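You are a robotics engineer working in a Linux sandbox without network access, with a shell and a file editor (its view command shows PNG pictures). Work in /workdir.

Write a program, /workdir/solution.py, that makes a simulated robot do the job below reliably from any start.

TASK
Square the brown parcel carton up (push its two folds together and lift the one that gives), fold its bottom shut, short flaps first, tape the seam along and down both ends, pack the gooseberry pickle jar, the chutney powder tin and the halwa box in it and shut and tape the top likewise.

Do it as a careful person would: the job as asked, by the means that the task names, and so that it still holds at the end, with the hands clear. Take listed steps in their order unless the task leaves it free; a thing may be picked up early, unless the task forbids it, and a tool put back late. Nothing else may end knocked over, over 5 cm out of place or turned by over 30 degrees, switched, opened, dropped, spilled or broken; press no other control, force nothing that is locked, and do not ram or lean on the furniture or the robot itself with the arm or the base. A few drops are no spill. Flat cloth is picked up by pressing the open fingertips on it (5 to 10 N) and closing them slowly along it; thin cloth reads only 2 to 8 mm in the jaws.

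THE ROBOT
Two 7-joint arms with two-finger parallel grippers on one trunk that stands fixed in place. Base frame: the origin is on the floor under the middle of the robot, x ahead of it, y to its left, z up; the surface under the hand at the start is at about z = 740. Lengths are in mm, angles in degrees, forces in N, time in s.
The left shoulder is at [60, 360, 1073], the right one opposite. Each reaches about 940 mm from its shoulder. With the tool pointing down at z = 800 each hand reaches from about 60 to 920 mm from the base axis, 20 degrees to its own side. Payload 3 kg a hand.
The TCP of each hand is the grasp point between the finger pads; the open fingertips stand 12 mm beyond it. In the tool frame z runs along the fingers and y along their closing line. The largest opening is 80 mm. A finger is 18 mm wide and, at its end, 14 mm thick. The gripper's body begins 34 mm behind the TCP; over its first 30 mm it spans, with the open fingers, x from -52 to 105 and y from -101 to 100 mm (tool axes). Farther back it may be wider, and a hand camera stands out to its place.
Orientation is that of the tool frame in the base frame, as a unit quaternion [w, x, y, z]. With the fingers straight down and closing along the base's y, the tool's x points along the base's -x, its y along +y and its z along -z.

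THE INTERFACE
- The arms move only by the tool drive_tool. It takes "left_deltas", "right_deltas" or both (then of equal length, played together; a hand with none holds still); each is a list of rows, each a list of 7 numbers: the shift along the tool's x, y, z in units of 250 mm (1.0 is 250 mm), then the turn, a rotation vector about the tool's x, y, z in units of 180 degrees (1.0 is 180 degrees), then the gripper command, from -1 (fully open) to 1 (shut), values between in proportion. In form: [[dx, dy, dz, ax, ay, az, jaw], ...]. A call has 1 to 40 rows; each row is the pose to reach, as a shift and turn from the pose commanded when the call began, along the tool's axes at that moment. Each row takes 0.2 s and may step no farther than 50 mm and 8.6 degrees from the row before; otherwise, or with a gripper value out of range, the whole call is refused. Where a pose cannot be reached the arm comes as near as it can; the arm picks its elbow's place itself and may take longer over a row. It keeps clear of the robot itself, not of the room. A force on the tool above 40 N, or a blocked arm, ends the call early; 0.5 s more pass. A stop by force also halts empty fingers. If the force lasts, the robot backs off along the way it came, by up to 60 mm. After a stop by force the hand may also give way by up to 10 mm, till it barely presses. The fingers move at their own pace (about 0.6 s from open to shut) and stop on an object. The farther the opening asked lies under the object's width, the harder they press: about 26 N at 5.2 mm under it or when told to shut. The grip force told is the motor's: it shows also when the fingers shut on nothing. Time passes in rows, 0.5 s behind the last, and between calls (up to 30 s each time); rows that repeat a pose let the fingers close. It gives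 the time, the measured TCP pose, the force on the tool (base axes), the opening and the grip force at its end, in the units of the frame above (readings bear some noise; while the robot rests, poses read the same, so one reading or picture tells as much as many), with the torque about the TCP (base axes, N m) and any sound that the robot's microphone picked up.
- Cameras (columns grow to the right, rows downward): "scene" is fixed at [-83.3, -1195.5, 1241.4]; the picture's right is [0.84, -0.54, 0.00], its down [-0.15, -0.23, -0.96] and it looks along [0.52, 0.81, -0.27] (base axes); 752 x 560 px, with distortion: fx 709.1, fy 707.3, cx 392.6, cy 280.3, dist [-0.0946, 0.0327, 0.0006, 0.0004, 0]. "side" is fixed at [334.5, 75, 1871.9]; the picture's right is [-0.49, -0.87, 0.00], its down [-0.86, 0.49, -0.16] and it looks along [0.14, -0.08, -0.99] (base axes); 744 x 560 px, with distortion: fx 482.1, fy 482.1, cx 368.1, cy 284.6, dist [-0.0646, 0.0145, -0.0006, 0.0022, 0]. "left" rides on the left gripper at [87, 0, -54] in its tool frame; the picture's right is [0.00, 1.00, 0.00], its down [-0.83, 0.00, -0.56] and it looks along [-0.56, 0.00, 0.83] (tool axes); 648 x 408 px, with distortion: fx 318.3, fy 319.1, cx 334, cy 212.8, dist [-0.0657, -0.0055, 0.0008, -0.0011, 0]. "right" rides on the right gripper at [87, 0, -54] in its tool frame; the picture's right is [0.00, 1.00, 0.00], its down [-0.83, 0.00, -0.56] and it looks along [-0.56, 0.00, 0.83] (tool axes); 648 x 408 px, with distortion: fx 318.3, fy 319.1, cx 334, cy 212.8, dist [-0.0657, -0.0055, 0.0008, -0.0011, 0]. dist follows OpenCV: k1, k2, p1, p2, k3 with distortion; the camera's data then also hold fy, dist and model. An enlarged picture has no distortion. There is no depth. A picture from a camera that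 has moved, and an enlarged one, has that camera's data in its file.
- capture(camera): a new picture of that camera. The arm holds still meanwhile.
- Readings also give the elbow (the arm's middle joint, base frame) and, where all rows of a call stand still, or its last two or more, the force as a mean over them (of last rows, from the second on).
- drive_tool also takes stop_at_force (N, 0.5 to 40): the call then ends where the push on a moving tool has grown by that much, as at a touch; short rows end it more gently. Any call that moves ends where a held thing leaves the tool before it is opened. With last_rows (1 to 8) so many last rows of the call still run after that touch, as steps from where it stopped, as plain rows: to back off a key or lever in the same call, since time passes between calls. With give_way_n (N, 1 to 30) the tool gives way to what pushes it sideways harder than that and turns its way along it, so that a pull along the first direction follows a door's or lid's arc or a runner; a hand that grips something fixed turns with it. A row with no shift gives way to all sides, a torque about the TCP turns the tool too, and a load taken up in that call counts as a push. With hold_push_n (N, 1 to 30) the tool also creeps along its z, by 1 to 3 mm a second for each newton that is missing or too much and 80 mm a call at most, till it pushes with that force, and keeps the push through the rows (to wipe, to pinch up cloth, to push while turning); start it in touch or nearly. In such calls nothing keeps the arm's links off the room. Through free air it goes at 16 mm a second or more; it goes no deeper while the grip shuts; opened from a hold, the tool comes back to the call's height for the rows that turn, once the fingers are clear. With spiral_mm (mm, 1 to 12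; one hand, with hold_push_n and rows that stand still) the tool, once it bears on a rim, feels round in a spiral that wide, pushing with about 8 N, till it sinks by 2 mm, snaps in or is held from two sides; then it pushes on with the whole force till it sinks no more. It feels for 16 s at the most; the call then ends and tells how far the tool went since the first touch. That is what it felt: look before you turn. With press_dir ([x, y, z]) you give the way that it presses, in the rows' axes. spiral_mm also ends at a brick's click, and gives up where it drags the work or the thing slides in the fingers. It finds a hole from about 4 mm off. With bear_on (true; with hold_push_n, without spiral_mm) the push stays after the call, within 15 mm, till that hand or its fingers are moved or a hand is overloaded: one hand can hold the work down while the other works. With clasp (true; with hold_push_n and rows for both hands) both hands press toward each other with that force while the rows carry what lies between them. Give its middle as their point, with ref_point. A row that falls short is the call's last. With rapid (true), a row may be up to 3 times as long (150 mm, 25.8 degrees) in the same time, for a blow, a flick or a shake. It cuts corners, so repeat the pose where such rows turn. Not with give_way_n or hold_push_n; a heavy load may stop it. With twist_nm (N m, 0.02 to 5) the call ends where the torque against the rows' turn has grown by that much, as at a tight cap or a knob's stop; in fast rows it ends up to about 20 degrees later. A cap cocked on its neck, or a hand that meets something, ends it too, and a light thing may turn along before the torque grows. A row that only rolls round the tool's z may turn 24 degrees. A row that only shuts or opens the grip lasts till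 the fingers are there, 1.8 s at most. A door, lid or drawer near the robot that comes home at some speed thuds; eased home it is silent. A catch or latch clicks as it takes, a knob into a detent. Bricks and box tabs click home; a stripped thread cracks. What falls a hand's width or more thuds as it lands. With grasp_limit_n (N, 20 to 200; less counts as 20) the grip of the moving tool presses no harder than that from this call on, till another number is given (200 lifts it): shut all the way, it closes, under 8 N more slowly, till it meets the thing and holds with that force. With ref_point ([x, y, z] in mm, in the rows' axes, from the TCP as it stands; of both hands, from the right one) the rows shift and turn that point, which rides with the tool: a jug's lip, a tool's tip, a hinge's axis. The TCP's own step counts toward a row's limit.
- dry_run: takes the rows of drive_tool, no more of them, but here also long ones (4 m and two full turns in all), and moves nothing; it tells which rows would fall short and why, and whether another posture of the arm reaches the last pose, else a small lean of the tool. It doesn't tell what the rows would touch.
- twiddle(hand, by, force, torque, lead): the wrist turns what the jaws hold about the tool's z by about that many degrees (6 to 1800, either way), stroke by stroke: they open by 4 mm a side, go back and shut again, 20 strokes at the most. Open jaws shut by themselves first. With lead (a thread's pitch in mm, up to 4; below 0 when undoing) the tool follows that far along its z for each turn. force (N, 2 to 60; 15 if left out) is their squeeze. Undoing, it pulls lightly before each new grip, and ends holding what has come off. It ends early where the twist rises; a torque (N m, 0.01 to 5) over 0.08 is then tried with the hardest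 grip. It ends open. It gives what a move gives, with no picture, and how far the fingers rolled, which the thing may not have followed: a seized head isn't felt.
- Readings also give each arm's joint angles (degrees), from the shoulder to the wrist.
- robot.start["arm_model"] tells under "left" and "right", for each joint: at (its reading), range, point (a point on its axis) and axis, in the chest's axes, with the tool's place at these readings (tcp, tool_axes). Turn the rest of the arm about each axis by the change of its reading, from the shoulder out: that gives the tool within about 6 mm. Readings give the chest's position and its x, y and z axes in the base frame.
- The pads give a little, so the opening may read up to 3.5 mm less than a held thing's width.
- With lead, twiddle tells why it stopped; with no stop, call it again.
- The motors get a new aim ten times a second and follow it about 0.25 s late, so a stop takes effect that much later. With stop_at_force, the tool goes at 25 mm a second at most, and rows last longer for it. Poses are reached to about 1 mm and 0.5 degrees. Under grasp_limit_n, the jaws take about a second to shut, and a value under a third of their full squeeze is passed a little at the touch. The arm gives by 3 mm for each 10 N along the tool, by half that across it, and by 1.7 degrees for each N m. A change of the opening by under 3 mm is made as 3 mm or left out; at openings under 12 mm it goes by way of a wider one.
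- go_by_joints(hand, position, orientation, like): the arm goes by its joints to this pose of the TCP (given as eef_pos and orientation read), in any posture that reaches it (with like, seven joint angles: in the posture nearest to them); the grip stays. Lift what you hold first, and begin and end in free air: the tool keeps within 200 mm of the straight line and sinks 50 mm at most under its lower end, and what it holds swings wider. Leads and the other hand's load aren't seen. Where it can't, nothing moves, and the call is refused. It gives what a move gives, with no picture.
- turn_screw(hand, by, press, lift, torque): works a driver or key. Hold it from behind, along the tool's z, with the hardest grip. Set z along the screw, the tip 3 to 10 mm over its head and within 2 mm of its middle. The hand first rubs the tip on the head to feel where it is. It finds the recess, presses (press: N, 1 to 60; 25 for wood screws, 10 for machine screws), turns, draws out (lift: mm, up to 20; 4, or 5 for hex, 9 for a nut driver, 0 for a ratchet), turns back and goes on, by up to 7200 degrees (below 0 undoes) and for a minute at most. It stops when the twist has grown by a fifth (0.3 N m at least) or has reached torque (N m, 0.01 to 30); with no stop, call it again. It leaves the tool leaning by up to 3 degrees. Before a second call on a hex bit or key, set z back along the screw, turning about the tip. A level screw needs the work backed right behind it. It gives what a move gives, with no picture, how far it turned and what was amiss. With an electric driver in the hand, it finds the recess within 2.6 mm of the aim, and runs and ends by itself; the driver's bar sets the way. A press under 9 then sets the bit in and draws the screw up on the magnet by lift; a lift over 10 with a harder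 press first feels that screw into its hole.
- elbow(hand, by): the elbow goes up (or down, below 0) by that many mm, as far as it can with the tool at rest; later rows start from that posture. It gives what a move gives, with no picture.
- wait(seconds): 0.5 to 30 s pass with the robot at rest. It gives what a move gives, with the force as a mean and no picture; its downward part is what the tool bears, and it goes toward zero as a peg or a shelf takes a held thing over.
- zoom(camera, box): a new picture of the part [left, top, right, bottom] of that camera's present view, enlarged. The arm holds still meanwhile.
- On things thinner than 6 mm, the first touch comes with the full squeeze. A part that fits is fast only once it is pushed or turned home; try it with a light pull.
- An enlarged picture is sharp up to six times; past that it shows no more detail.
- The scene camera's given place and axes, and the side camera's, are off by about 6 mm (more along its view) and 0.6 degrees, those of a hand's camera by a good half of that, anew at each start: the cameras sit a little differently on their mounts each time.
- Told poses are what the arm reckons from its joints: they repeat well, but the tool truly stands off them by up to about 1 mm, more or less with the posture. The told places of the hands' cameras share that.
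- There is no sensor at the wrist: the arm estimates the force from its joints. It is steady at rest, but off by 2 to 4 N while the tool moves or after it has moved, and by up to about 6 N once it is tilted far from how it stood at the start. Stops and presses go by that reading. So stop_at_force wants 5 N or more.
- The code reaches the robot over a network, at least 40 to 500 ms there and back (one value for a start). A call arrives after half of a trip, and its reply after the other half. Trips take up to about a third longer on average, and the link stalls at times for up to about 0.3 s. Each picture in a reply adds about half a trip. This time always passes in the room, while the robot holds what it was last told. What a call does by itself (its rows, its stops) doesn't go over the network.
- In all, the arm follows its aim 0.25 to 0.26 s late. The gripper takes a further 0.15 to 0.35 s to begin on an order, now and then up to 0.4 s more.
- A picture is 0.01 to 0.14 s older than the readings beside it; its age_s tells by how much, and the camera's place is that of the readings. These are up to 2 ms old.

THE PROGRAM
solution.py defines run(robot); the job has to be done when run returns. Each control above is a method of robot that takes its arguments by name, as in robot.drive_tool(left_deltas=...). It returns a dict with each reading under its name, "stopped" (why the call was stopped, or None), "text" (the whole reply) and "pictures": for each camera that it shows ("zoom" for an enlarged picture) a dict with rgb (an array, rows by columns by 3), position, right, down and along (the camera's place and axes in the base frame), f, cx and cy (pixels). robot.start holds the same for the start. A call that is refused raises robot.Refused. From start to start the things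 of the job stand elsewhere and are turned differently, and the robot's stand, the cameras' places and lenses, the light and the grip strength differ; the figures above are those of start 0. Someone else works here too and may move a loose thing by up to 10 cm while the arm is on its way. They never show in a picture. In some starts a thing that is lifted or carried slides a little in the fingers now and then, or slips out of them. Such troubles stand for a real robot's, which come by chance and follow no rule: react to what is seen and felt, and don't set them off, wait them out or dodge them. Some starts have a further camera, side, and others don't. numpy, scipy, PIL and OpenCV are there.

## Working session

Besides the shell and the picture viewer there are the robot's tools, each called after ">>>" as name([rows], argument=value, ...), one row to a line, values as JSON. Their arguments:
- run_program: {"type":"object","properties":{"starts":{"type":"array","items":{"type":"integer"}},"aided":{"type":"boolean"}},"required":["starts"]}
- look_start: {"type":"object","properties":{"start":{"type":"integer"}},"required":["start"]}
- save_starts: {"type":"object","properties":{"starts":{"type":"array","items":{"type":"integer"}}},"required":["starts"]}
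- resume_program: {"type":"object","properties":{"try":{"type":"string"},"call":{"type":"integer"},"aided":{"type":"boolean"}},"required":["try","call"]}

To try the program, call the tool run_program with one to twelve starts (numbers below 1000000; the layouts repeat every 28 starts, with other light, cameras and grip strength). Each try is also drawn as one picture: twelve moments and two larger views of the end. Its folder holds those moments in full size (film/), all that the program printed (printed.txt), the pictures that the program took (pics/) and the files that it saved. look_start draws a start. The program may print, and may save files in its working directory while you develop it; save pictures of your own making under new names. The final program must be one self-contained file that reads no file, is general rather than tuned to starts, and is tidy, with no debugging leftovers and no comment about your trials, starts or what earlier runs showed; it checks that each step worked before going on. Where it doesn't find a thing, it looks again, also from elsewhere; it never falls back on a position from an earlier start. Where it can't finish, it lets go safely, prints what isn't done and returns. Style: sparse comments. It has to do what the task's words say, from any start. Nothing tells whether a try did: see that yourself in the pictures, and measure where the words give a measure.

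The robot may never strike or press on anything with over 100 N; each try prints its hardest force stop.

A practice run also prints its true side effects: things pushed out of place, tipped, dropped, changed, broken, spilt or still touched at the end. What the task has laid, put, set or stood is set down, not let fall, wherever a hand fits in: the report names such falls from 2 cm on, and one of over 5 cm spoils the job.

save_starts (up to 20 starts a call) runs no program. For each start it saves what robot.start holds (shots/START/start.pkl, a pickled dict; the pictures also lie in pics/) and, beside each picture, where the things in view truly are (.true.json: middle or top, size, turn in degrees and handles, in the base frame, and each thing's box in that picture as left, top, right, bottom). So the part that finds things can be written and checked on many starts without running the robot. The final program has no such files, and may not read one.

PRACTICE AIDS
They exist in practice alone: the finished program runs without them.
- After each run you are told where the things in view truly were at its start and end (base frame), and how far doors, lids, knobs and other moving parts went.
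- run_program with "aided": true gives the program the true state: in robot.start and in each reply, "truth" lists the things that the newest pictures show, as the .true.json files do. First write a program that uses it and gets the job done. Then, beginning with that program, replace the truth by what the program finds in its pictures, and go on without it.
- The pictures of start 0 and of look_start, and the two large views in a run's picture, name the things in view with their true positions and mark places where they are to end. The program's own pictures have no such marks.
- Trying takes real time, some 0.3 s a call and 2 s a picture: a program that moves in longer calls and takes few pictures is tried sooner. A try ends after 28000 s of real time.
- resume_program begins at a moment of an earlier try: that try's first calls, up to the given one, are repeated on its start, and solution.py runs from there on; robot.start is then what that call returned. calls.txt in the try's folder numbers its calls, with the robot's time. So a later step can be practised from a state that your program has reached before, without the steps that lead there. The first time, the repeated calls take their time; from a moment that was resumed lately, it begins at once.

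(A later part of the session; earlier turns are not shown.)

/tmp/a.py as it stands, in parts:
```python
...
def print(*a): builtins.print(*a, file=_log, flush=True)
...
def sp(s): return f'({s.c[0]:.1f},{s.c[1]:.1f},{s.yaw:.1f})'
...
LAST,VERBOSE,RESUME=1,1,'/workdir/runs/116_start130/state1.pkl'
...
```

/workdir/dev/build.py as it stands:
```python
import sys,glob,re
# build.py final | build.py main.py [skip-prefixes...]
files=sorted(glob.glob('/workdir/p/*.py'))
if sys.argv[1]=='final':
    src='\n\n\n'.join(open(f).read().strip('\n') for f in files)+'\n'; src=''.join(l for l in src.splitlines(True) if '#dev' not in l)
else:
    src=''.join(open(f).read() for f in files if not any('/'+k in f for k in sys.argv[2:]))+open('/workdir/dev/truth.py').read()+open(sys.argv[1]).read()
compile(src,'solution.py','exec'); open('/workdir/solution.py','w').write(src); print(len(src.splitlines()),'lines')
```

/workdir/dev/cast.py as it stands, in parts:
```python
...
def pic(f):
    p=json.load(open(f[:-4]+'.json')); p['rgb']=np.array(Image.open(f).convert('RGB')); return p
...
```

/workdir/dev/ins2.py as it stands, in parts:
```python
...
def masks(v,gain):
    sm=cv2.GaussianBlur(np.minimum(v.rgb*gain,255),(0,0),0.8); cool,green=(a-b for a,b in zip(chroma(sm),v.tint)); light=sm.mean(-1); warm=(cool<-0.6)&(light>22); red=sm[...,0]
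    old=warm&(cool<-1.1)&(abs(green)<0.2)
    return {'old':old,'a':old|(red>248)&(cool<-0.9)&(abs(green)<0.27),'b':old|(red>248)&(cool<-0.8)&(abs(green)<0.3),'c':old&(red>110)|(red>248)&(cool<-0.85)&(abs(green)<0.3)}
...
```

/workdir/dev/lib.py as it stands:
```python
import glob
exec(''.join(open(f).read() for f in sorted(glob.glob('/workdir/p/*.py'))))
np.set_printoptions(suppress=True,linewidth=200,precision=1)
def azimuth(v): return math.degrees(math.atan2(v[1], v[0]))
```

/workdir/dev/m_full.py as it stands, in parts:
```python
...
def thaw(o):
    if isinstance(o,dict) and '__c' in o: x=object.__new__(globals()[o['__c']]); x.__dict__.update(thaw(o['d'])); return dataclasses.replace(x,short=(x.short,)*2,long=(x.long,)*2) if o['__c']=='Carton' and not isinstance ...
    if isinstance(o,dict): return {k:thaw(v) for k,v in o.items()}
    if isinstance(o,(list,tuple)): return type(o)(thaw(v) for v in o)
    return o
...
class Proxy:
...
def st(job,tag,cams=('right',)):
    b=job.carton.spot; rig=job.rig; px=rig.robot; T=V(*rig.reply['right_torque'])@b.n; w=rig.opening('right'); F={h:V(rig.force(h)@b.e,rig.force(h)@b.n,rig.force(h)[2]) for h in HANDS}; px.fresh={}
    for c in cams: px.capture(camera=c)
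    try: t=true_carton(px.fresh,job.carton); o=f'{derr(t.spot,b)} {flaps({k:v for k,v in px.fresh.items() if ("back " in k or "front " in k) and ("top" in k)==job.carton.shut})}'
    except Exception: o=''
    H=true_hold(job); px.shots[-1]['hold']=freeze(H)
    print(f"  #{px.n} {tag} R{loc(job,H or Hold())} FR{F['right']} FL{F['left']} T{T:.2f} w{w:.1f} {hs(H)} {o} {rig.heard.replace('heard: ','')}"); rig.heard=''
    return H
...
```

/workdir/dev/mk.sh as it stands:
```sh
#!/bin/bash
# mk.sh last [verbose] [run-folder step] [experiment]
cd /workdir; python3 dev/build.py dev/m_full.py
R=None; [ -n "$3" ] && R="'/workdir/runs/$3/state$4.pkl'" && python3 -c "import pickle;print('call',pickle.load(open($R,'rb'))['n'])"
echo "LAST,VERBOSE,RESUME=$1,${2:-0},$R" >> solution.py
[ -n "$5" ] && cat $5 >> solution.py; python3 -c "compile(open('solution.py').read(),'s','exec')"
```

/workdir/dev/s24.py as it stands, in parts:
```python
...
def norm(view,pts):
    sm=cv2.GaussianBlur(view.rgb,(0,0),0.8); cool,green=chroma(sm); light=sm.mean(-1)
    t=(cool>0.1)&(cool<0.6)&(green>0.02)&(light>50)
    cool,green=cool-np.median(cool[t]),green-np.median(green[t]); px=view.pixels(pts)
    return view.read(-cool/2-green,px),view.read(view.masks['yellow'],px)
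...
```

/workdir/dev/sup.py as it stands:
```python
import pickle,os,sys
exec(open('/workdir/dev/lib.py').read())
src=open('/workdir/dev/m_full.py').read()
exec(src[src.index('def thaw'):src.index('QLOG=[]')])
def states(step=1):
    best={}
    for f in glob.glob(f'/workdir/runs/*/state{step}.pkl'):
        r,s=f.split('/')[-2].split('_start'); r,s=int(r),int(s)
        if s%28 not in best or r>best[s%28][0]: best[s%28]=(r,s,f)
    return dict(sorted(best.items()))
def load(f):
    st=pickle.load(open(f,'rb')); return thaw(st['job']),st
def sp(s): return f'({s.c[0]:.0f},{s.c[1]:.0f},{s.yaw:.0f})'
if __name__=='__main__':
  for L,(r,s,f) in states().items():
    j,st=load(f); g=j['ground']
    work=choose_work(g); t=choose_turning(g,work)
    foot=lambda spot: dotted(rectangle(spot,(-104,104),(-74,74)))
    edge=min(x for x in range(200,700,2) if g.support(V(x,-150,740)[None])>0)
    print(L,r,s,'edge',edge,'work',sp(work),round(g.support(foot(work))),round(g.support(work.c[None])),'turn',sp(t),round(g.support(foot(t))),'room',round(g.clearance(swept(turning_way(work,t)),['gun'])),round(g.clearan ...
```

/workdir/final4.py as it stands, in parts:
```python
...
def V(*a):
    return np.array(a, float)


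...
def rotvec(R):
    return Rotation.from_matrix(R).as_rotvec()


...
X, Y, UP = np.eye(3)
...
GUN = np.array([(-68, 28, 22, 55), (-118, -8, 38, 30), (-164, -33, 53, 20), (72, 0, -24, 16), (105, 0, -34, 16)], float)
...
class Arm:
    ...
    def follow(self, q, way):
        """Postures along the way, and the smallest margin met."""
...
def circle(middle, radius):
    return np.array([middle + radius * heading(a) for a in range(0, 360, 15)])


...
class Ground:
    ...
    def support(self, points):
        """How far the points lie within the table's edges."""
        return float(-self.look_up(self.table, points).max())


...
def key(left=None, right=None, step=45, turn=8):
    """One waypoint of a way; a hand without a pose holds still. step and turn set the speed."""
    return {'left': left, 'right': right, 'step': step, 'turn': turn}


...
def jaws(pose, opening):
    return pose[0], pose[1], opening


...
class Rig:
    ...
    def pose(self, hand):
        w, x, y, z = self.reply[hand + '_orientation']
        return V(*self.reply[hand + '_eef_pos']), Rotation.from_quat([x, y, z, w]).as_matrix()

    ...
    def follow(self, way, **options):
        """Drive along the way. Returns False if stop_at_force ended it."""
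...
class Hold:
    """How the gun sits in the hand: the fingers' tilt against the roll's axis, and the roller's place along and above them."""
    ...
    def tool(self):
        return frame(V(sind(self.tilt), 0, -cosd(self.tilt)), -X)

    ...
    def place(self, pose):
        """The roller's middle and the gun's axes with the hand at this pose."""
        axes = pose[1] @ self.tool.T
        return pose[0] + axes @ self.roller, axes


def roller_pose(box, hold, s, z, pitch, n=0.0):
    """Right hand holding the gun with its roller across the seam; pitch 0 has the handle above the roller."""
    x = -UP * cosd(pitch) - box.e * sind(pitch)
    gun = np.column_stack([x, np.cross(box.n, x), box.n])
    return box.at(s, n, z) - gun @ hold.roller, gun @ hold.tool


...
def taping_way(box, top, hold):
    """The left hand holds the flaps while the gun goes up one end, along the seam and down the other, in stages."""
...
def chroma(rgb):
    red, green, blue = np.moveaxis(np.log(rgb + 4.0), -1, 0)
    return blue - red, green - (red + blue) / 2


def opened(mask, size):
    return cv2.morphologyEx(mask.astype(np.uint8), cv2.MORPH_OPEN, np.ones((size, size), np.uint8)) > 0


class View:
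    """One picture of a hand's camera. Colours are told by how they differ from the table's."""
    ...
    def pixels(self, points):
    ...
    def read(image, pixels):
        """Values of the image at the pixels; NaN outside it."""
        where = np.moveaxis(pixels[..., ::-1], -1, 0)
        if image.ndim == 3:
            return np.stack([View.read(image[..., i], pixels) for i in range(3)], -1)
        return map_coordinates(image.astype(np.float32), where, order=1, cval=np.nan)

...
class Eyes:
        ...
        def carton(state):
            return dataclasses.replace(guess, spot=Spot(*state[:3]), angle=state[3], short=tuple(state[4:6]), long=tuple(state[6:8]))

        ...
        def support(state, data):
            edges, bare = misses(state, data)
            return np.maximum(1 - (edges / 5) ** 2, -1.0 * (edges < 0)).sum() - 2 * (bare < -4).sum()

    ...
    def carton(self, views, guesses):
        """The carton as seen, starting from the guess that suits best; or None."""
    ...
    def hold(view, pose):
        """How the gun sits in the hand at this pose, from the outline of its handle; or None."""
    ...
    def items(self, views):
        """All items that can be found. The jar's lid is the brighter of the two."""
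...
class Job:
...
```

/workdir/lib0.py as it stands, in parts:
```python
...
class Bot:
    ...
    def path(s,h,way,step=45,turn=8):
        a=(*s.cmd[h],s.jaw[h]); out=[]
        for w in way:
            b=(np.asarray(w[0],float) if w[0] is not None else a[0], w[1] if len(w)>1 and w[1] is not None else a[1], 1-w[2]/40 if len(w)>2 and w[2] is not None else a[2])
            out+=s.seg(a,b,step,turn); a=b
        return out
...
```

>>> run_program(starts=[2035,148], aided=true)

```text
start 2035: the program ran to its end; ended at 688 s after 304 calls; force stops 0; side effects: none; picture: runs/140_start2035/film.png
truly, at the start (base frame, mm): brown parcel carton middle [697.0, -32.0, 742.0], turned -101.0 degrees; gooseberry pickle jar middle [813.0, 200.0, 782.0], turned 13.0 degrees; brown parcel carton inside top [653.0, -23.0, 813.0], turned -101.0 degrees; chutney powder tin middle [793.0, 288.0, 783.0], turned 13.0 degrees; halwa box middle [773.0, 376.0, 778.0], turned 13.0 degrees; brown parcel carton back bottom flap middle [586.0, -153.0, 751.0], turned to 0.0 degrees (shut 90.0, open 0.0); brown parcel carton right bottom flap middle [584.0, -183.0, 744.0], turned to -0.0 degrees (shut 90.0, open 0.0); brown parcel carton back wall middle [670.0, -169.0, 751.0], turned to 178.0 degrees (shut 90.0, open 0.0); brown parcel carton front bottom flap middle [612.0, -15.0, 742.0], turned to 0.0 degrees (shut 90.0, open 0.0); brown parcel carton left bottom flap middle [622.0, 14.0, 748.0], turned to 0.0 degrees (shut 90.0, open 0.0); brown parcel carton back top flap middle [755.0, -186.0, 751.0], turned to 0.0 degrees (shut 90.0, open 0.0); brown parcel carton left wall middle [703.0, -2.0, 748.0], turned to 2.0 degrees (shut 90.0, open 0.0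); blue tape gun middle [720.0, -380.0, 769.0], turned 10.0 degrees; brown parcel carton front top flap middle [782.0, -48.0, 742.0], turned to 0.0 degrees (shut 90.0, open 0.0); brown parcel carton left top flap middle [784.0, -18.0, 748.0], turned to 0.0 degrees (shut 90.0, open 0.0); food board middle [793.0, 288.0, 744.0], turned 13.0 degrees
truly, at the end (base frame, mm): brown parcel carton middle [646.0, -152.0, 792.0], turned -132.0 degrees; gooseberry pickle jar middle [540.0, -146.0, 781.0], turned -17.0 degrees; brown parcel carton inside top [593.0, -103.0, 748.0], turned -132.0 degrees; chutney powder tin middle [641.0, -69.0, 782.0], turned 40.0 degrees; halwa box middle [590.0, -106.0, 777.0], turned -71.0 degrees; brown parcel carton left top flap middle [637.0, -58.0, 839.0], turned to 89.8 degrees (shut 90.0, open 0.0); brown parcel carton right top flap middle [545.0, -154.0, 839.0], turned to 89.8 degrees (shut 90.0, open 0.0); brown parcel carton left wall middle [660.0, -31.0, 792.0], turned to 87.2 degrees (shut 90.0, open 0.0); brown parcel carton right wall middle [522.0, -181.0, 792.0], turned to 87.2 degrees (shut 90.0, open 0.0); brown parcel carton front top flap middle [620.0, -128.0, 843.0], turned to 90.1 degrees (shut 90.0, open 0.0); brown parcel carton back top flap middle [562.0, -84.0, 843.0], turned to 90.1 degrees (shut 90.0, open 0.0); brown parcel carton left bottom flap middle [637.0, -58.0, 745.0], turned to 89.7 degrees (shut 90.0, open 0.0); brown parcel carton back wall middle [536.0, -60.0, 792.0], turned to 92.8 degrees (shut 90.0, open 0.0); brown parcel carton front bottom flap middle [620.0, -128.0, 742.0], turned to 90.0 degrees (shut 90.0, open 0.0); brown parcel carton back bottom flap middle [562.0, -84.0, 742.0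], turned to 90.0 degrees (shut 90.0, open 0.0); food board middle [793.0, 288.0, 744.0], turned 13.0 degrees
truly, parts that move: brown parcel carton back bottom flap turns from 90 (shut) to 0 (open) degrees: 0 at the start, -1.4 to 90 on the way, 90 at the end; brown parcel carton right bottom flap turns from 90 (shut) to 0 (open) degrees: -0 at the start, -0 to 105.5 on the way, 89.7 at the end; brown parcel carton back wall turns from 90 (shut) to 0 (open) degrees: 178 at the start, 85.9 to 178 on the way, 92.8 at the end; brown parcel carton front bottom flap turns from 90 (shut) to 0 (open) degrees: 0 at the start, -1.5 to 90 on the way, 90 at the end; brown parcel carton left bottom flap turns from 90 (shut) to 0 (open) degrees: 0 at the start, 0 to 104.9 on the way, 89.7 at the end; brown parcel carton back top flap turns from 90 (shut) to 0 (open) degrees: 0 at the start, -76.1 to 90.1 on the way, 90.1 at the end; brown parcel carton left wall turns from 90 (shut) to 0 (open) degrees: 2 at the start, 2 to 94.1 on the way, 87.2 at the end; brown parcel carton front top flap turns from 90 (shut) to 0 (open) degrees: 0 at the start, -74.4 to 90.1 on the way, 90.1 at the end

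start 148: the program ran to its end; ended at 671 s after 309 calls; force stops 0; side effects: none; picture: runs/140_start148/film.png
truly, at the start (base frame, mm): brown parcel carton middle [590.0, -10.0, 742.0], turned -90.0 degrees; gooseberry pickle jar middle [541.0, 244.0, 782.0], turned -79.0 degrees; brown parcel carton inside top [545.0, -10.0, 813.0], turned -90.0 degrees; chutney powder tin middle [629.0, 261.0, 783.0], turned -79.0 degrees; halwa box middle [717.0, 278.0, 778.0], turned -79.0 degrees; food board middle [629.0, 261.0, 744.0], turned -79.0 degrees; brown parcel carton back wall middle [590.0, -150.0, 751.0], turned to 178.0 degrees (shut 90.0, open 0.0); brown parcel carton back top flap middle [676.0, -150.0, 751.0], turned to 0.0 degrees (shut 90.0, open 0.0); brown parcel carton right wall middle [590.0, -180.0, 744.0], turned to 2.0 degrees (shut 90.0, open 0.0); brown parcel carton back bottom flap middle [504.0, -150.0, 751.0], turned to 0.0 degrees (shut 90.0, open 0.0); brown parcel carton right bottom flap middle [508.0, -180.0, 744.0], turned to -0.0 degrees (shut 90.0, open 0.0); brown parcel carton left wall middle [590.0, 20.0, 748.0], turned to 2.0 degrees (shut 90.0, open 0.0); brown parcel carton front top flap middle [676.0, -10.0, 742.0], turned to 0.0 degrees (shut 90.0, open 0.0); brown parcel carton left top flap middle [672.0, 20.0, 748.0], turned to 0.0 degrees (shut 90.0, open 0.0); brown parcel carton left bottom flap middle [508.0, 20.0, 748.0], turned to 0.0 degrees (shut 90.0, open 0.0); brown parcel carton front bottom flap middle [504.0, -10.0, 742.0], turned to 0.0 degrees (shut 90.0, open 0.0)
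truly, at the end (base frame, mm): brown parcel carton middle [588.0, -109.0, 792.0], turned -130.0 degrees; gooseberry pickle jar middle [483.0, -107.0, 781.0], turned -86.0 degrees; brown parcel carton inside top [533.0, -63.0, 748.0], turned -130.0 degrees; chutney powder tin middle [575.0, -25.0, 782.0], turned 91.0 degrees; halwa box middle [531.0, -65.0, 777.0], turned -68.0 degrees; brown parcel carton right top flap middle [487.0, -116.0, 839.0], turned to 89.7 degrees (shut 90.0, open 0.0); brown parcel carton left top flap middle [574.0, -16.0, 839.0], turned to 89.7 degrees (shut 90.0, open 0.0); brown parcel carton right wall middle [465.0, -144.0, 792.0], turned to 87.2 degrees (shut 90.0, open 0.0); brown parcel carton left wall middle [595.0, 13.0, 792.0], turned to 87.2 degrees (shut 90.0, open 0.0); brown parcel carton back top flap middle [501.0, -45.0, 843.0], turned to 90.1 degrees (shut 90.0, open 0.0); brown parcel carton front top flap middle [560.0, -86.0, 843.0], turned to 90.1 degrees (shut 90.0, open 0.0); brown parcel carton left bottom flap middle [574.0, -16.0, 745.0], turned to 89.7 degrees (shut 90.0, open 0.0); brown parcel carton back wall middle [473.0, -22.0, 792.0], turned to 92.8 degrees (shut 90.0, open 0.0); food board middle [629.0, 261.0, 744.0], turned -79.0 degrees; brown parcel carton back bottom flap middle [501.0, -45.0, 742.0], turned to 90.0 degrees (shut 90.0, open 0.0); brown parcel carton front bottom flap middle [560.0, -86.0, 742.0], turned to 90.0 degrees (shut 90.0, open 0.0)
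truly, parts that move: brown parcel carton back wall turns from 90 (shut) to 0 (open) degrees: 178 at the start, 86 to 178 on the way, 92.8 at the end; brown parcel carton back top flap turns from 90 (shut) to 0 (open) degrees: 0 at the start, -77.4 to 90.1 on the way, 90.1 at the end; brown parcel carton right wall turns from 90 (shut) to 0 (open) degrees: 2 at the start, 2 to 94 on the way, 87.2 at the end; brown parcel carton back bottom flap turns from 90 (shut) to 0 (open) degrees: 0 at the start, -4.8 to 90.3 on the way, 90 at the end; brown parcel carton right bottom flap turns from 90 (shut) to 0 (open) degrees: -0 at the start, -0 to 105 on the way, 89.7 at the end; brown parcel carton left wall turns from 90 (shut) to 0 (open) degrees: 2 at the start, 2 to 94 on the way, 87.2 at the end; brown parcel carton front top flap turns from 90 (shut) to 0 (open) degrees: 0 at the start, -71.3 to 90.1 on the way, 90.1 at the end; brown parcel carton left top flap turns from 90 (shut) to 0 (open) degrees: 0 at the start, -0.2 to 90.9 on the way, 89.7 at the end
```

```bash
cd /workdir && awk '/== 16/,0' runs/140_start2035/log.txt | cut -c1-150 | grep -v "go_by\|dry" | sed -n 3,42p; echo; paste <(sed -n 266,283p runs/139_start2035/calls.txt) <(awk '/== 16/,0' runs/140_start2035/log.txt | grep -o "#[0-9]* t[0-9]* drive" | head -0); grep -n "work" runs/140_start2035/log.txt; head -3 runs/139_start2035/calls.txt; ls runs/139_start2035
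```

```text
gun False 0.86 0.97 [1.]
  #256 gun ('(752.5,-382.6,9.4)', False) (-1.8,-1.3,-0.6) [754.0, -381.0, 769.0]
   #257 t577 drive  4 L[ 3.   0.9 -0.6] 30 R[-0.4 -0.1  4.6] 60  
   #258 t579 drive  11 L[ 2.6  1.4 -0.3] 30 R[-1.2 -0.5  2.5] 60  
   #259 t583 drive  11 L[ 2.3  1.6 -0.8] 30 R[-2.4  1.9  4.1] 22  
   #260 t587 drive  17 L[2.6 1.7 0.1] 30 R[-0.6 -0.2 -2.4] 22  
   #266 t600 drive  7 L[ 2.7  1.5 -1.6] 77 R[ 1.1  0.2 -1.7] 22  
   #268 MOVED blue tape  by[-397.  272.  315.] to[ 357. -109. 1084.] [919.0, 1248.0]
hold [ 18.6 173.   -0.7] 141 254
   #269 t611 drive  40 L[ 2.   0.2 -0.9] 54 R[ 0.5  1.9 -2.6] 22  
   #270 t616 drive  18 L[1.1 1.1 0.5] 76 R[ 0.2  0.6 -2. ] 22  
   #271 t620 drive  17 L[ 1.7  2.2 11.3] 54 R[ 0.1  0.6 -2. ] 22  
   #272 t621 drive  1 L[ 1.7  1.9 11.5] 54 R[ 0.1  1.2 -2.9] 22  
   #273 t622 drive  3 L[ 2.   3.3 11.3] 54 R[ 1.2  0.7 -2. ] 22 heard: rip 
   #274 t623 drive  2 L[ 0.4  1.2 11.4] 54 R[ 1.6 -0.4 -2.9] 22  
   #275 t624 drive  3 L[ 0.9  0.5 10.7] 54 R[ 0.4  1.8 -3.2] 22 heard: rip 
   #276 t625 drive  2 L[ 0.4  0.8 11.3] 54 R[-0.1  1.1 -2.1] 22  
   #277 t627 drive  3 L[ 0.7  0.9 10.7] 54 R[ 1.6  2.1 -2.3] 22 heard: rip 
   #278 t628 drive  5 L[ 0.8  1.1 10.9] 55 R[-0.6  0.9 -1. ] 22  
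   #279 t631 drive  9 L[ 1.2  1.  10.9] 55 R[0.7 2.4 4.7] 22 heard: rip, rip 
   #280 t633 drive  10 L[2.1 0.7 0.3] 55 R[0.9 1.3 4.9] 22  
   #281 t642 drive  40 L[2.5 0.7 0.5] 55 R[4.2 1.9 6.5] 22 heard: rip, rip, rip, rip, rip 
   #282 t647 drive  24 L[ 0.7 -0.7 -0.8] 55 R[ 0.5  1.8 -1.3] 22  
   #283 t650 drive  8 L[-2.7  5.3 14.6] 55 R[ 0.5  1.8 -1.3] 22  
   #284 t650 drive  2 L[-2.5  5.1 14.5] 55 R[ 0.4  0.4 -0.5] 22  
   #285 t652 drive  3 L[-1.9  5.  14.5] 55 R[-2.3 -4.1 -0.9] 22 heard: rip 
   #286 t654 drive  7 L[ 3.5  4.2 13.3] 55 R[-4.6 -6.4  0.5] 22 heard: rip 
   #287 t655 drive  6 L[ 3.4  4.3 13.2] 55 R[-2.1 -5.2  0.3] 22 heard: rip 
   #288 t659 drive  15 L[ 3.7  3.9 12.9] 55 R[ 0.5  0.  -2.8] 22 heard: snap 
   #289 t662 drive  8 L[ 2.8  2.7 -1.5] 55 R[-1.1  0.8 -1.5] 22  
   #291 t667 drive  17 L[ 2.8  0.2 -0.4] 55 R[ 0.4  0.6 -4. ] 22  
   #292 t670 drive  11 L[2.9 1.9 0.4] 55 R[-1.3 -0.8 -1.5] 22  
   #293 t672 drive  5 L[2.5 1.8 0.6] 55 R[ 0.7 -0.7 -1.6] 22  
   #294 t676 drive  12 L[2.1 1.3 0.8] 55 R[-0.1 -0.4  2. ] 56  
   #296 t682 drive  24 L[ 2.6  0.7 -0.6] 55 R[0.1 0.6 1.5] 56  
  #299 fit (589.6,-105.2,227.8) th93 up s90/90 l84/87 q0.94 from(0.7,-0.9,0.1) err(0.5,-2.1,0.3) true th87 up bt=90 ft=90 lt=90 rt=90
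   #301 t687 drive  12 L[1.9 1.7 0.7] 55 R[-0.5 -1.6  2.2] 56  
seam [0.7 0.6 1. ]
== end #304 t688 real712

266 596.6 s drive_tool	
267 597.6 s wait	
268 597.7 s capture	
269 607.1 s drive_tool	
270 612.3 s drive_tool	
271 616.3 s drive_tool	
272 617.0 s drive_tool	
273 618.3 s drive_tool	
274 619.4 s drive_tool	
275 620.7 s drive_tool	
276 621.6 s drive_tool	
277 622.9 s drive_tool	
278 624.5 s drive_tool	
279 626.6 s drive_tool	
280 629.2 s drive_tool	
281 637.8 s drive_tool	
282 640.1 s drive_tool	
283 641.8 s drive_tool	
16:  work (590.0,-110.0,226.0)
1 2.2 s drive_tool
2 3.3 s wait
3 3.4 s capture
calls.txt
film
film.png
pics
printed.txt
solution.py
```

```bash
cd /workdir && export OMP_NUM_THREADS=1 && cat > dev/x_2035.py <<'E'
import warnings; warnings.simplefilter('ignore')
def run(robot):
    stt=pickle.load(open(RESUME,'rb')); px=Proxy(robot,280); px.start=dict(stt['start'],**{k:v for k,v in robot.start.items() if k not in('arm_model',)})
    job=Job(px); d=thaw(stt['job']); job.ground.__dict__.update(d.pop('ground').__dict__); job.__dict__.update(d); rig=job.rig
    rig.aim['right']=jaws(rig.pose('right'),0); rig.aim['left']=jaws(rig.pose('left'),54); rig.load['right']=GUN
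    print('box',sp(job.carton.spot),'edge',min(x for x in range(200,700,2) if job.ground.support(V(x,-150,740)[None])>0))
    H=st(job,'now',('scene','left','right')) or Hold()
    box=job.carton.spot; top=105
    for s in range(-50,97,21):
        w=[key(right=roller_pose(box,H,s,top+10,np.interp(s,[-70,20,96],[8,12,18])),step=5)]
        rig.follow(w,hold_push_n=9,press_dir=(rig.aim['right'][1].T@-UP).tolist())
        st(job,f's{s}',('scene','left'))
E
dev/mk.sh 16 0 140_start2035 16 dev/x_2035.py
```

```text
2156 lines
call 252
```

>>> resume_program(try="139_start2035", call=280, aided=true)

```text
start 2035: the program ran to its end; ended at 643 s after 24 calls; force stops 0; side effects: parcel gun is still touched; picture: runs/141_start2035/film.png
truly, at the start (base frame, mm): brown parcel carton middle [697.0, -32.0, 742.0], turned -101.0 degrees; gooseberry pickle jar middle [813.0, 200.0, 782.0], turned 13.0 degrees; brown parcel carton inside top [653.0, -23.0, 813.0], turned -101.0 degrees; chutney powder tin middle [793.0, 288.0, 783.0], turned 13.0 degrees; halwa box middle [773.0, 376.0, 778.0], turned 13.0 degrees; brown parcel carton back bottom flap middle [586.0, -153.0, 751.0], turned to 0.0 degrees (shut 90.0, open 0.0); brown parcel carton right bottom flap middle [584.0, -183.0, 744.0], turned to -0.0 degrees (shut 90.0, open 0.0); brown parcel carton back wall middle [670.0, -169.0, 751.0], turned to 178.0 degrees (shut 90.0, open 0.0); brown parcel carton front bottom flap middle [612.0, -15.0, 742.0], turned to 0.0 degrees (shut 90.0, open 0.0); brown parcel carton left bottom flap middle [622.0, 14.0, 748.0], turned to 0.0 degrees (shut 90.0, open 0.0); brown parcel carton back top flap middle [755.0, -186.0, 751.0], turned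 to 0.0 degrees (shut 90.0, open 0.0); brown parcel carton left wall middle [703.0, -2.0, 748.0], turned to 2.0 degrees (shut 90.0, open 0.0); blue tape gun middle [720.0, -380.0, 769.0], turned 10.0 degrees; brown parcel carton front top flap middle [782.0, -48.0, 742.0], turned to 0.0 degrees (shut 90.0, open 0.0); brown parcel carton left top flap middle [784.0, -18.0, 748.0], turned to 0.0 degrees (shut 90.0, open 0.0); food board middle [793.0, 288.0, 744.0], turned 13.0 degrees
truly, at the end (base frame, mm): gooseberry pickle jar middle [301.0, -321.0, 41.0], turned 56.0 degrees; brown parcel carton inside top [280.0, -243.0, 98.0], turned -45.0 degrees; chutney powder tin middle [226.0, -247.0, 42.0], turned -175.0 degrees; halwa box middle [274.0, -241.0, 38.0], turned -80.0 degrees; blue tape gun middle [543.0, -156.0, 997.0], turned 48.0 degrees
truly, parts that move: brown parcel carton back bottom flap turns from 90 (shut) to 0 (open) degrees: 0 at the start, -1.6 to 90.1 on the way, 90 at the end; brown parcel carton right bottom flap turns from 90 (shut) to 0 (open) degrees: -0 at the start, -0 to 105.9 on the way, 89.7 at the end; brown parcel carton back wall turns from 90 (shut) to 0 (open) degrees: 178 at the start, 85.4 to 178 on the way, 92.8 at the end; brown parcel carton front bottom flap turns from 90 (shut) to 0 (open) degrees: 0 at the start, -1.8 to 90.1 on the way, 90 at the end; brown parcel carton left bottom flap turns from 90 (shut) to 0 (open) degrees: 0 at the start, 0 to 105.1 on the way, 89.7 at the end; brown parcel carton back top flap turns from 90 (shut) to 0 (open) degrees: 0 at the start, -76.9 to 90.2 on the way, 90 at the end; brown parcel carton left wall turns from 90 (shut) to 0 (open) degrees: 2 at the start, 2 to 94.6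 on the way, 87.2 at the end; brown parcel carton front top flap turns from 90 (shut) to 0 (open) degrees: 0 at the start, -73.6 to 90.2 on the way, 90 at the end
```

```bash
cd /workdir && cut -c1-190 runs/141_start2035/log.txt | grep -v MOVED; python3 - <<'E'
from PIL import Image, ImageDraw
import glob,os
fs=sorted(glob.glob('/workdir/runs/141_start2035/pics/*scene.png'))[-9:]
im=Image.new('RGB',(3*400,3*300))
for i,f in enumerate(fs):
    p=Image.open(f).convert('RGB'); p=p.crop((200,130,560,400)).resize((400,300)); ImageDraw.Draw(p).text((4,4),os.path.basename(f),fill=(255,0,0)); im.paste(p,(i%3*400,i//3*300))
im.save('/tmp/a.png')
E
```

```text
box (588.5,-105.1,227.8) edge 490
  #283 now R(-56,23,-9) FR[-1.6  1.3 -0.6] FL[-1.7  2.1 -0.6] T0.29 w22.0 hold(12.9,187.9,-20.4) y[17.9  0.6] (59.8,7.0,-2.2) bt=90 ft=90 
  #286 s-50 R(-50,-1,-3) FR[-3.7 -0.9 -1.6] FL[-1.8  0.7  0.1] T0.33 w22.0 hold(13.1,187.4,-19.9) y[17.4 -0.5] (64.6,6.7,-1.8) bt=90 ft=90 
  #289 s-29 R(-29,-1,-3) FR[-4.4  0.3  0.7] FL[-1.9  0.4  0.1] T0.07 w22.0 hold(13.1,187.6,-20.0) y[17.4 -0.1] (84.7,6.1,-3.0) bt=90 ft=90 
  #292 s-8 R(-9,1,-1) FR[-5.  -1.3  1. ] FL[-1.9  1.1  0.5] T0.08 w22.0 hold(12.6,187.3,-19.7) y[17.7 -0.2] (103.8,6.4,-2.7) bt=90 ft=90 
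  #295 s13 R(15,1,1) FR[-3.9 -0.2 -1.5] FL[-1.8  0.9  0.3] T-0.08 w22.0 hold(12.9,187.7,-19.7) y[18.  -0.4] (125.8,6.2,-3.3) bt=90 ft=90 
   #296 t639 drive  6 L[2.  1.  0.4] 53 R[ 2.5  1.2 -1.8] 22 heard: snap 
  #298 s34 R(37,1,1) FR[-2.6  1.  -1.8] FL[-2.1  0.8  0.4] T-0.38 w22.0 hold(12.8,187.5,-19.6) y[18.1 -0.2] (244.5,-65.4,122.3)  snap
   #299 t641 drive  6 L[1.9 0.9 0.3] 53 R[0.  0.8 0.5] 22 heard: thud, thud, thud 
  #301 s55 R(53,-0,-1) FR[-0.6 -0.5  0.5] FL[-1.9  0.8  0.3] T-0.32 w22.0 hold(13.3,188.5,-20.1) y[17.9  0.5]  thud, thud, thud
  #304 s76 R(75,1,0) FR[-1.7 -0.5 -1.7] FL[-2.2  0.7  0.5] T-0.37 w22.0 hold(12.7,187.7,-19.6) y[17. -0.]  
```

View /tmp/a.png

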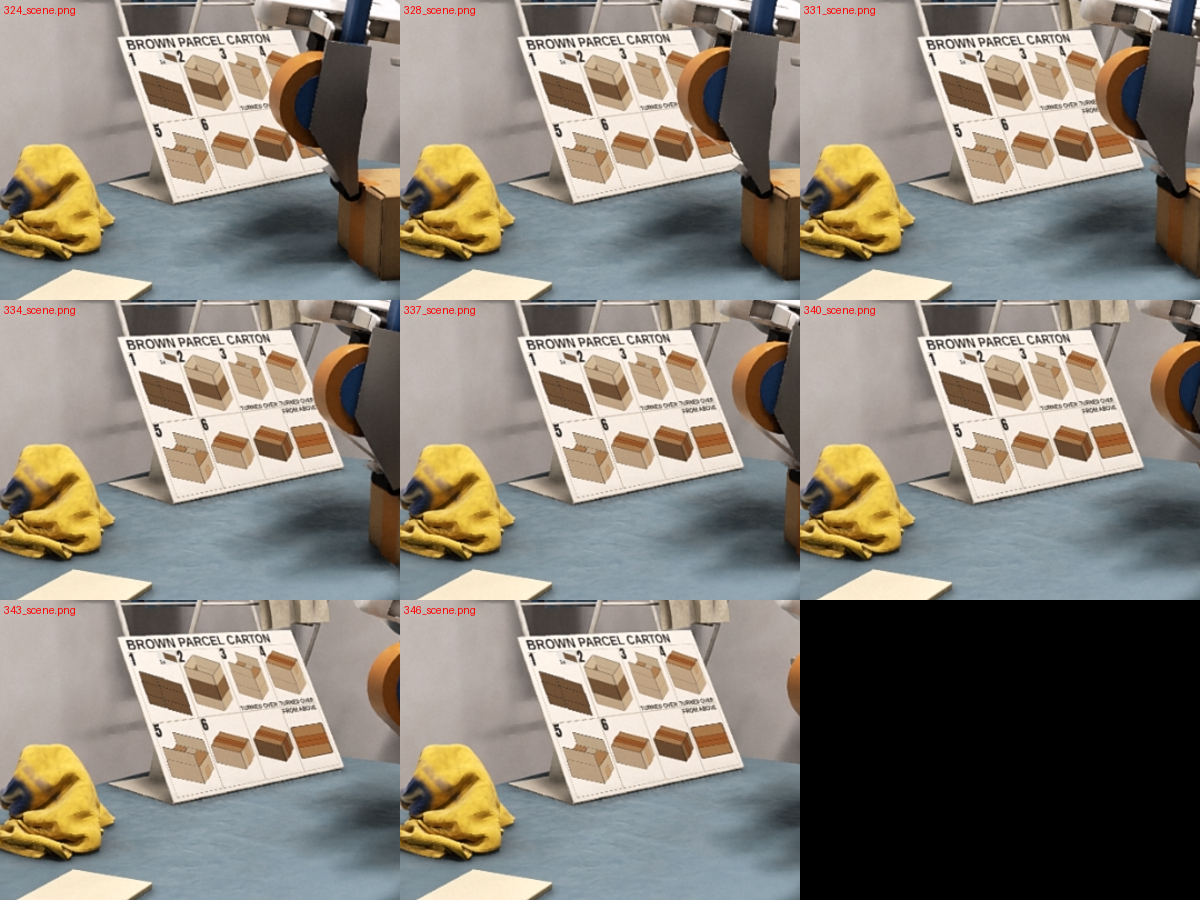

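```bash
cd /workdir && export OMP_NUM_THREADS=1 && cat > dev/h2035.py <<'E'
exec(open('/workdir/dev/cast.py').read().split("if __name__=='__main__':\n  pts")[0])
j,st=load('/workdir/runs/140_start2035/state16.pkl'); box=j['carton'].spot
show=taping_way(box,105,Hold())['show'][0]
ims=[]
for d in ('139_start2035','140_start2035'):
    fs=sorted(glob.glob(f'/workdir/runs/{d}/pics/*_left.png'))
    f=min(fs[-8:],key=lambda f:np.linalg.norm(V(*json.load(open(f[:-4]+'.json'))['position'])-show['left'][0]-show['left'][1]@V(87,0,-54)))
    v=View('left',pic(f),st['mounts']['left'],st['tints']['left']); print(f,v.told[0],(show['left'][0]+show['left'][1]@V(87,0,-54)).round(1))
    print(Eyes.hold(v,show['right'])); ims.append(v.rgb.astype(np.uint8))
a=pic(sorted(glob.glob('/workdir/runs/141_start2035/pics/*_right.png'))[-1])['rgb']
S=[s for f in sorted(glob.glob('/workdir/runs/*/shots2.pkl'),key=os.path.getmtime)[::-1][8:70:3] for s in pickle.load(open(f,'rb')) if s.get('hold') and s['hand']=='right'][:1]
b=S[0]['pic']['rgb'] if S else a*0; print(S and S[0]['hold'])
Image.fromarray(np.vstack([np.hstack(ims),np.hstack([a,b])])).save('/tmp/a.png')
E
python3 dev/h2035.py
```

```text
/workdir/runs/139_start2035/pics/309_left.png [ 463.8  116.3 1205.1] [ 475.1  137.9 1205.7]
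hold [ 19.6 165.6  -8.5] 144 248
Hold(tilt=np.float64(19.578990074616428), along=np.float64(168.57029756330206), above=np.float64(-8.543640146276257))
/workdir/runs/140_start2035/pics/309_left.png [ 473.9  138.7 1204.9] [ 475.1  137.9 1205.7]
hold [ 18.5 173.   -1.1] 141 254
Hold(tilt=np.float64(18.54037446114823), along=np.float64(173.0), above=np.float64(-1.1413414121247245))
{'__c': 'Hold', 'd': {'tilt': 18.18137853930082, 'along': np.float64(173.42294075286262), 'above': np.float64(-0.5196826991931498), 'y': (np.float64(17.169669379252277), np.float64(-0.2559121998345842))}}
```

View /tmp/a.png

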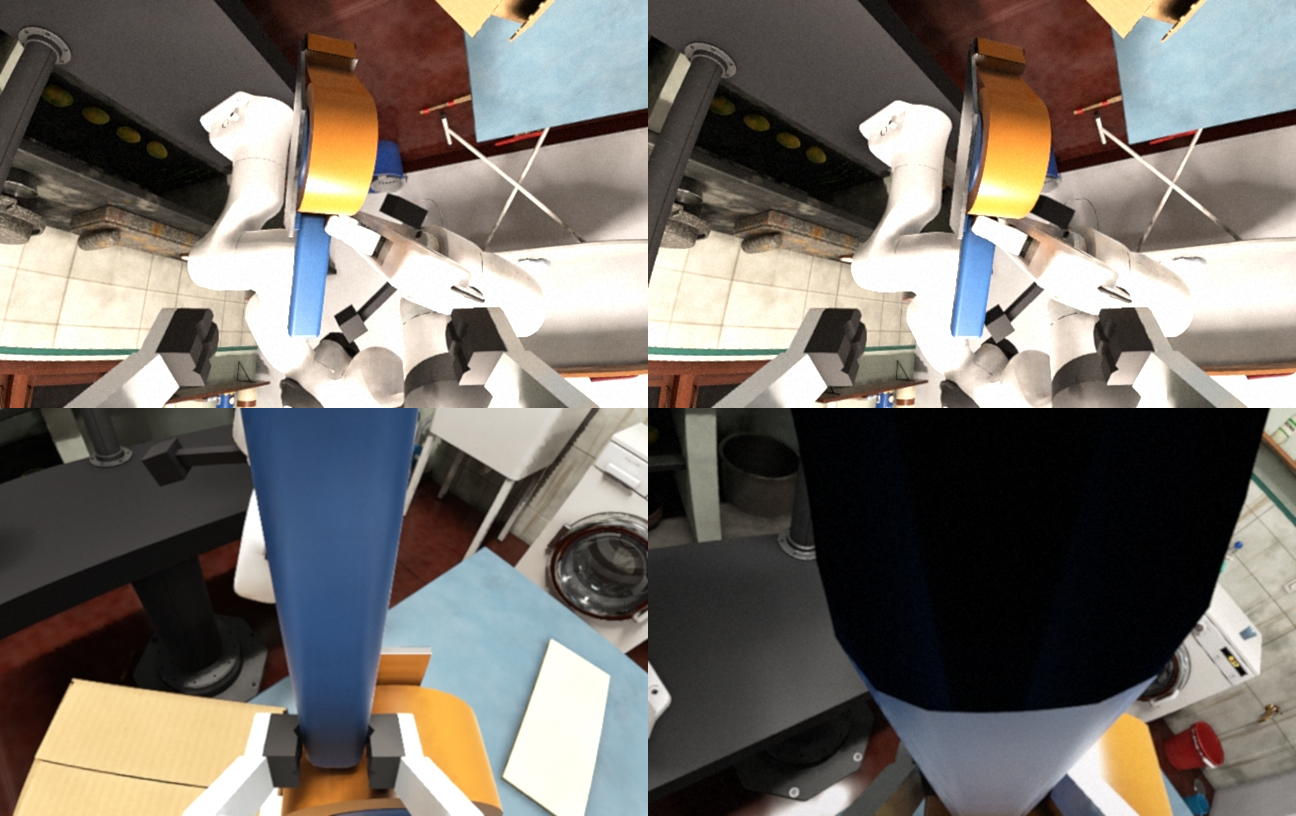

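```bash
cd /workdir && export OMP_NUM_THREADS=1 && cat > dev/h2035.py <<'E'
exec(open('/workdir/dev/cast.py').read().split("if __name__=='__main__':\n  pts")[0])
j,st=load('/workdir/runs/140_start2035/state16.pkl'); box=j['carton'].spot
show=taping_way(box,105,Hold())['show'][0]
vs=[View('left',pic(f'/workdir/runs/{d}/pics/309_left.png'),st['mounts']['left'],st['tints']['left']) for d in ('139_start2035','140_start2035')]
(a,A),(b,B)=vs[0].told,vs[1].told; T=A@B.T; print('turn',np.degrees(rotvec(T)).round(1))
pose=(a+T@(show['right'][0]-b),T@show['right'][1])
H=Eyes.hold(vs[0],pose); print(H)
im=vs[0].rgb.astype(np.uint8).copy(); im2=im.copy(); im2[opened(vs[0].masks['blue'],5)]=(255,0,255)
for hold,c,i in ((H or Hold(),(255,0,0),im),(Hold(12.9,187.9,-20.4),(0,200,0),im)):
    r,ax=hold.place(pose)
    pts=np.array([r+ax@V(-233.5+sx*63,33+sy*11,sz*14) for sx in(-1,1) for sy in(-1,1) for sz in(-1,1)]+[r])
    for p in vs[0].pixels(pts): cv2.circle(i,tuple(int(x) for x in p),2,c,-1)
Image.fromarray(np.hstack([cv2.resize(x[:380,220:440],None,fx=2,fy=2) for x in (im,im2)])).save('/tmp/a.png')
E
python3 dev/h2035.py; grep -h "^hold" runs/1[0-4]*/log.txt | tr -d '[]' | awk '{print $2,$3,$4}' | sort -k3 -n | awk 'NR<=8{print} {a[NR]=$0} END{print NR, a[NR]}'
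```

```text
turn [0.2 0.1 1.5]
hold [ 20.4 173.1 -20.1] 144 248
Hold(tilt=np.float64(20.366520116288363), along=np.float64(173.0), above=np.float64(-20.062035834272194))
18.9 172.7 -2.3
18.1 180.3 -2.2
18.6 180.2 -1.6
18.9 173.1 -1.5
18.1 180.4 -1.4
18.5 181.1 -1.4
18.3 180.2 -1.3
18.8 178.3 -1.3
85 18.1 198.7 4.
```

View /tmp/a.png

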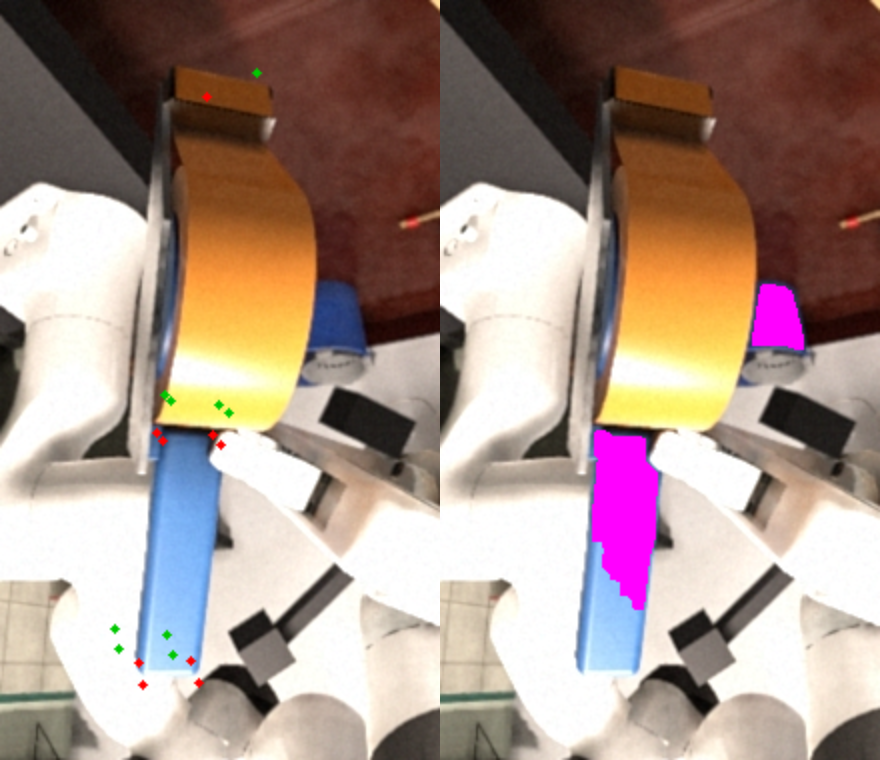

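```bash
cd /workdir && export OMP_NUM_THREADS=1 && cat > dev/rips.py <<'E'
import glob,re,pickle,os,collections,numpy as np
C=collections.Counter(); D=[]
for d in sorted(glob.glob('/workdir/runs/1*_start*')):
    r=d.split('/')[-1].split('_')[0]
    if not r.isdigit() or int(r)<103 or not os.path.exists(d+'/qlog.pkl'): continue
    L=open(d+'/log.txt').read()
    for part in re.split(r'\nhold \[',L)[1:]:
        seq=[(int(a),b.count('rip')) for a,b in re.findall(r'drive  (\d+) L.*?heard: ([a-z, ]*)',part.split('snap')[0])]
        i=next((i for i,s in enumerate(seq) if s[0]>25),None)
        if i is not None: C['begin',seq[i-1][1] if seq[i-1][0]>5 else 0]+=1; C['along',seq[i][1]]+=1
    Q=pickle.load(open(d+'/qlog.pkl','rb'))
    for (n0,k0,r0),(n1,k1,r1) in zip(Q,Q[1:]):
        if k1.get('hold_push_n')==9 and 7<len(k1['right_deltas'])<14 and 'hold_push_n' not in k0: D.append((round(r1['right_eef_pos'][2]-r0['right_eef_pos'][2],1),d.split('/')[-1]))
print(sorted(C.items())); D.sort(); print(len(D),D[:4],D[len(D)//2],D[-6:])
E
python3 dev/rips.py; cat > dev/hold2.py <<'E'
exec(open('/workdir/dev/sup.py').read().split("if __name__")[0])
import io
rows={}
for d in sorted(glob.glob('/workdir/runs/1*_start*')):
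    r=d.split('/')[-1].split('_')[0]
    if not r.isdigit() or int(r)<103 or not os.path.exists(d+'/state1.pkl') or not os.path.exists(d+'/qlog.pkl'): continue
    shots=pickle.load(open(d+'/shots2.pkl','rb')); Q=pickle.load(open(d+'/qlog.pkl','rb'))
    if len(shots)<20: continue
    mounts=load(d+'/state1.pkl')[1]['mounts']; tint=View('left',shots[0]['pic'],np.zeros(6)).tint
    for s in shots:
        x=s['truth'].get('blue tape gun')
        if s['hand']!='left' or not x or x['centre'][2]<900 or not x.get('handles'): continue
        def cam(r): w,a,b,c=r['left_orientation']; return V(*r['left_eef_pos'])+Rotation.from_quat([a,b,c,w]).as_matrix()@V(87,0,-54)
        r=min((q[2] for q in Q),key=lambda r:np.linalg.norm(cam(r)-V(*s['pic']['position'])))
        w,a,b,c=r['right_orientation']; p,R=V(*r['right_eef_pos']),Rotation.from_quat([a,b,c,w]).as_matrix()
        c,h=R.T@(V(*x['centre'])-p),R.T@(V(*x['handles'][0])-p); dd=c-h; H=Hold(math.degrees(math.atan2(dd[2],-dd[0]))); g=H.tool@c; T=V(H.tilt,g[0]+143.5,g[2])
        if np.linalg.norm(cam(r)-V(*s['pic']['position']))>2 or abs(T-V(18,180,0)).max()>40: continue
        for gain in (1,1.3):
            v=View('left',dict(s['pic'],rgb=np.minimum(s['pic']['rgb']*float(gain),255)),mounts['left'],tint); sm=cv2.GaussianBlur(v.rgb,(0,0),0.8); cool=chroma(sm)[0]-tint[0]; light=sm.mean(-1)
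            for k,m in (('old',v.masks['blue']),('b',(cool>np.interp(sm[...,2],[200,245],[0.4,0.12]))&(light>25)),('c',(cool>np.interp(sm[...,2],[170,240],[0.4,0.0]))&(light>25))):
                v.masks['blue']=m
                with contextlib.redirect_stdout(io.StringIO()): E=Eyes.hold(v,(p,R))
                rows.setdefault((k,gain),[]).append((V(*dataclasses.astuple(E))-T if E else V(99,99,99),T,d.split('/')[-1]))
for k,v in sorted(rows.items()):
    e=np.array([x[0] for x in v]); ok=e[:,0]<90
    print(k,len(v),'none',(~ok).sum(),'mean',e[ok].mean(0).round(1),'sd',e[ok].std(0).round(1),'max',abs(e[ok]).max(0).round(1),v[int(np.argmax(abs(e[:,1])*ok))][2])
print(np.sort(np.array([x[1] for x in v]),0)[[0,1,-3,-2,-1]].round(1))
E
timeout 560 python3 dev/hold2.py
```

```text
[(('along', 5), 83), (('begin', 1), 57), (('begin', 2), 26)]
83 [(-9.6, '111_start117'), (-9.4, '107_start103'), (-9.4, '111_start114'), (-8.8, '138_start2044')] (-5.5, '105_start99') [(-1.4, '103_start62'), (-1.2, '140_start2035'), (-0.8, '140_start2035'), (-0.7, '138_start2070'), (-0.6, '103_start68'), (0.2, '111_start118')]
('b', 1) 83 none 0 mean [0.1 2.9 0.6] sd [0.4 1.5 1.1] max [1.1 6.9 3. ] 107_start103
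('b', 1.3) 83 none 0 mean [-0.1  2.   0.8] sd [0.4 1.2 1.1] max [1.4 4.6 3. ] 138_start2058
('c', 1) 83 none 0 mean [-0.   2.1  0.7] sd [0.4 1.4 1.1] max [1.1 5.4 3. ] 107_start103
('c', 1.3) 83 none 0 mean [-0.1  1.1  0.8] sd [0.4 1.3 1.2] max [1.4 3.9 3.1] 140_start2035
('old', 1) 83 none 0 mean [0.2 2.9 0.6] sd [0.4 1.6 1.1] max [1.1 6.9 3. ] 107_start103
('old', 1.3) 83 none 4 mean [0.1 2.9 0.6] sd [0.4 2.  1.1] max [1.2 9.5 3. ] 111_start117
[[ 17.6 172.4  -1.6]
 [ 17.6 172.6  -1.6]
 [ 19.  191.8   1.5]
 [ 19.4 192.2   1.6]
 [ 19.4 193.    1.9]]
```

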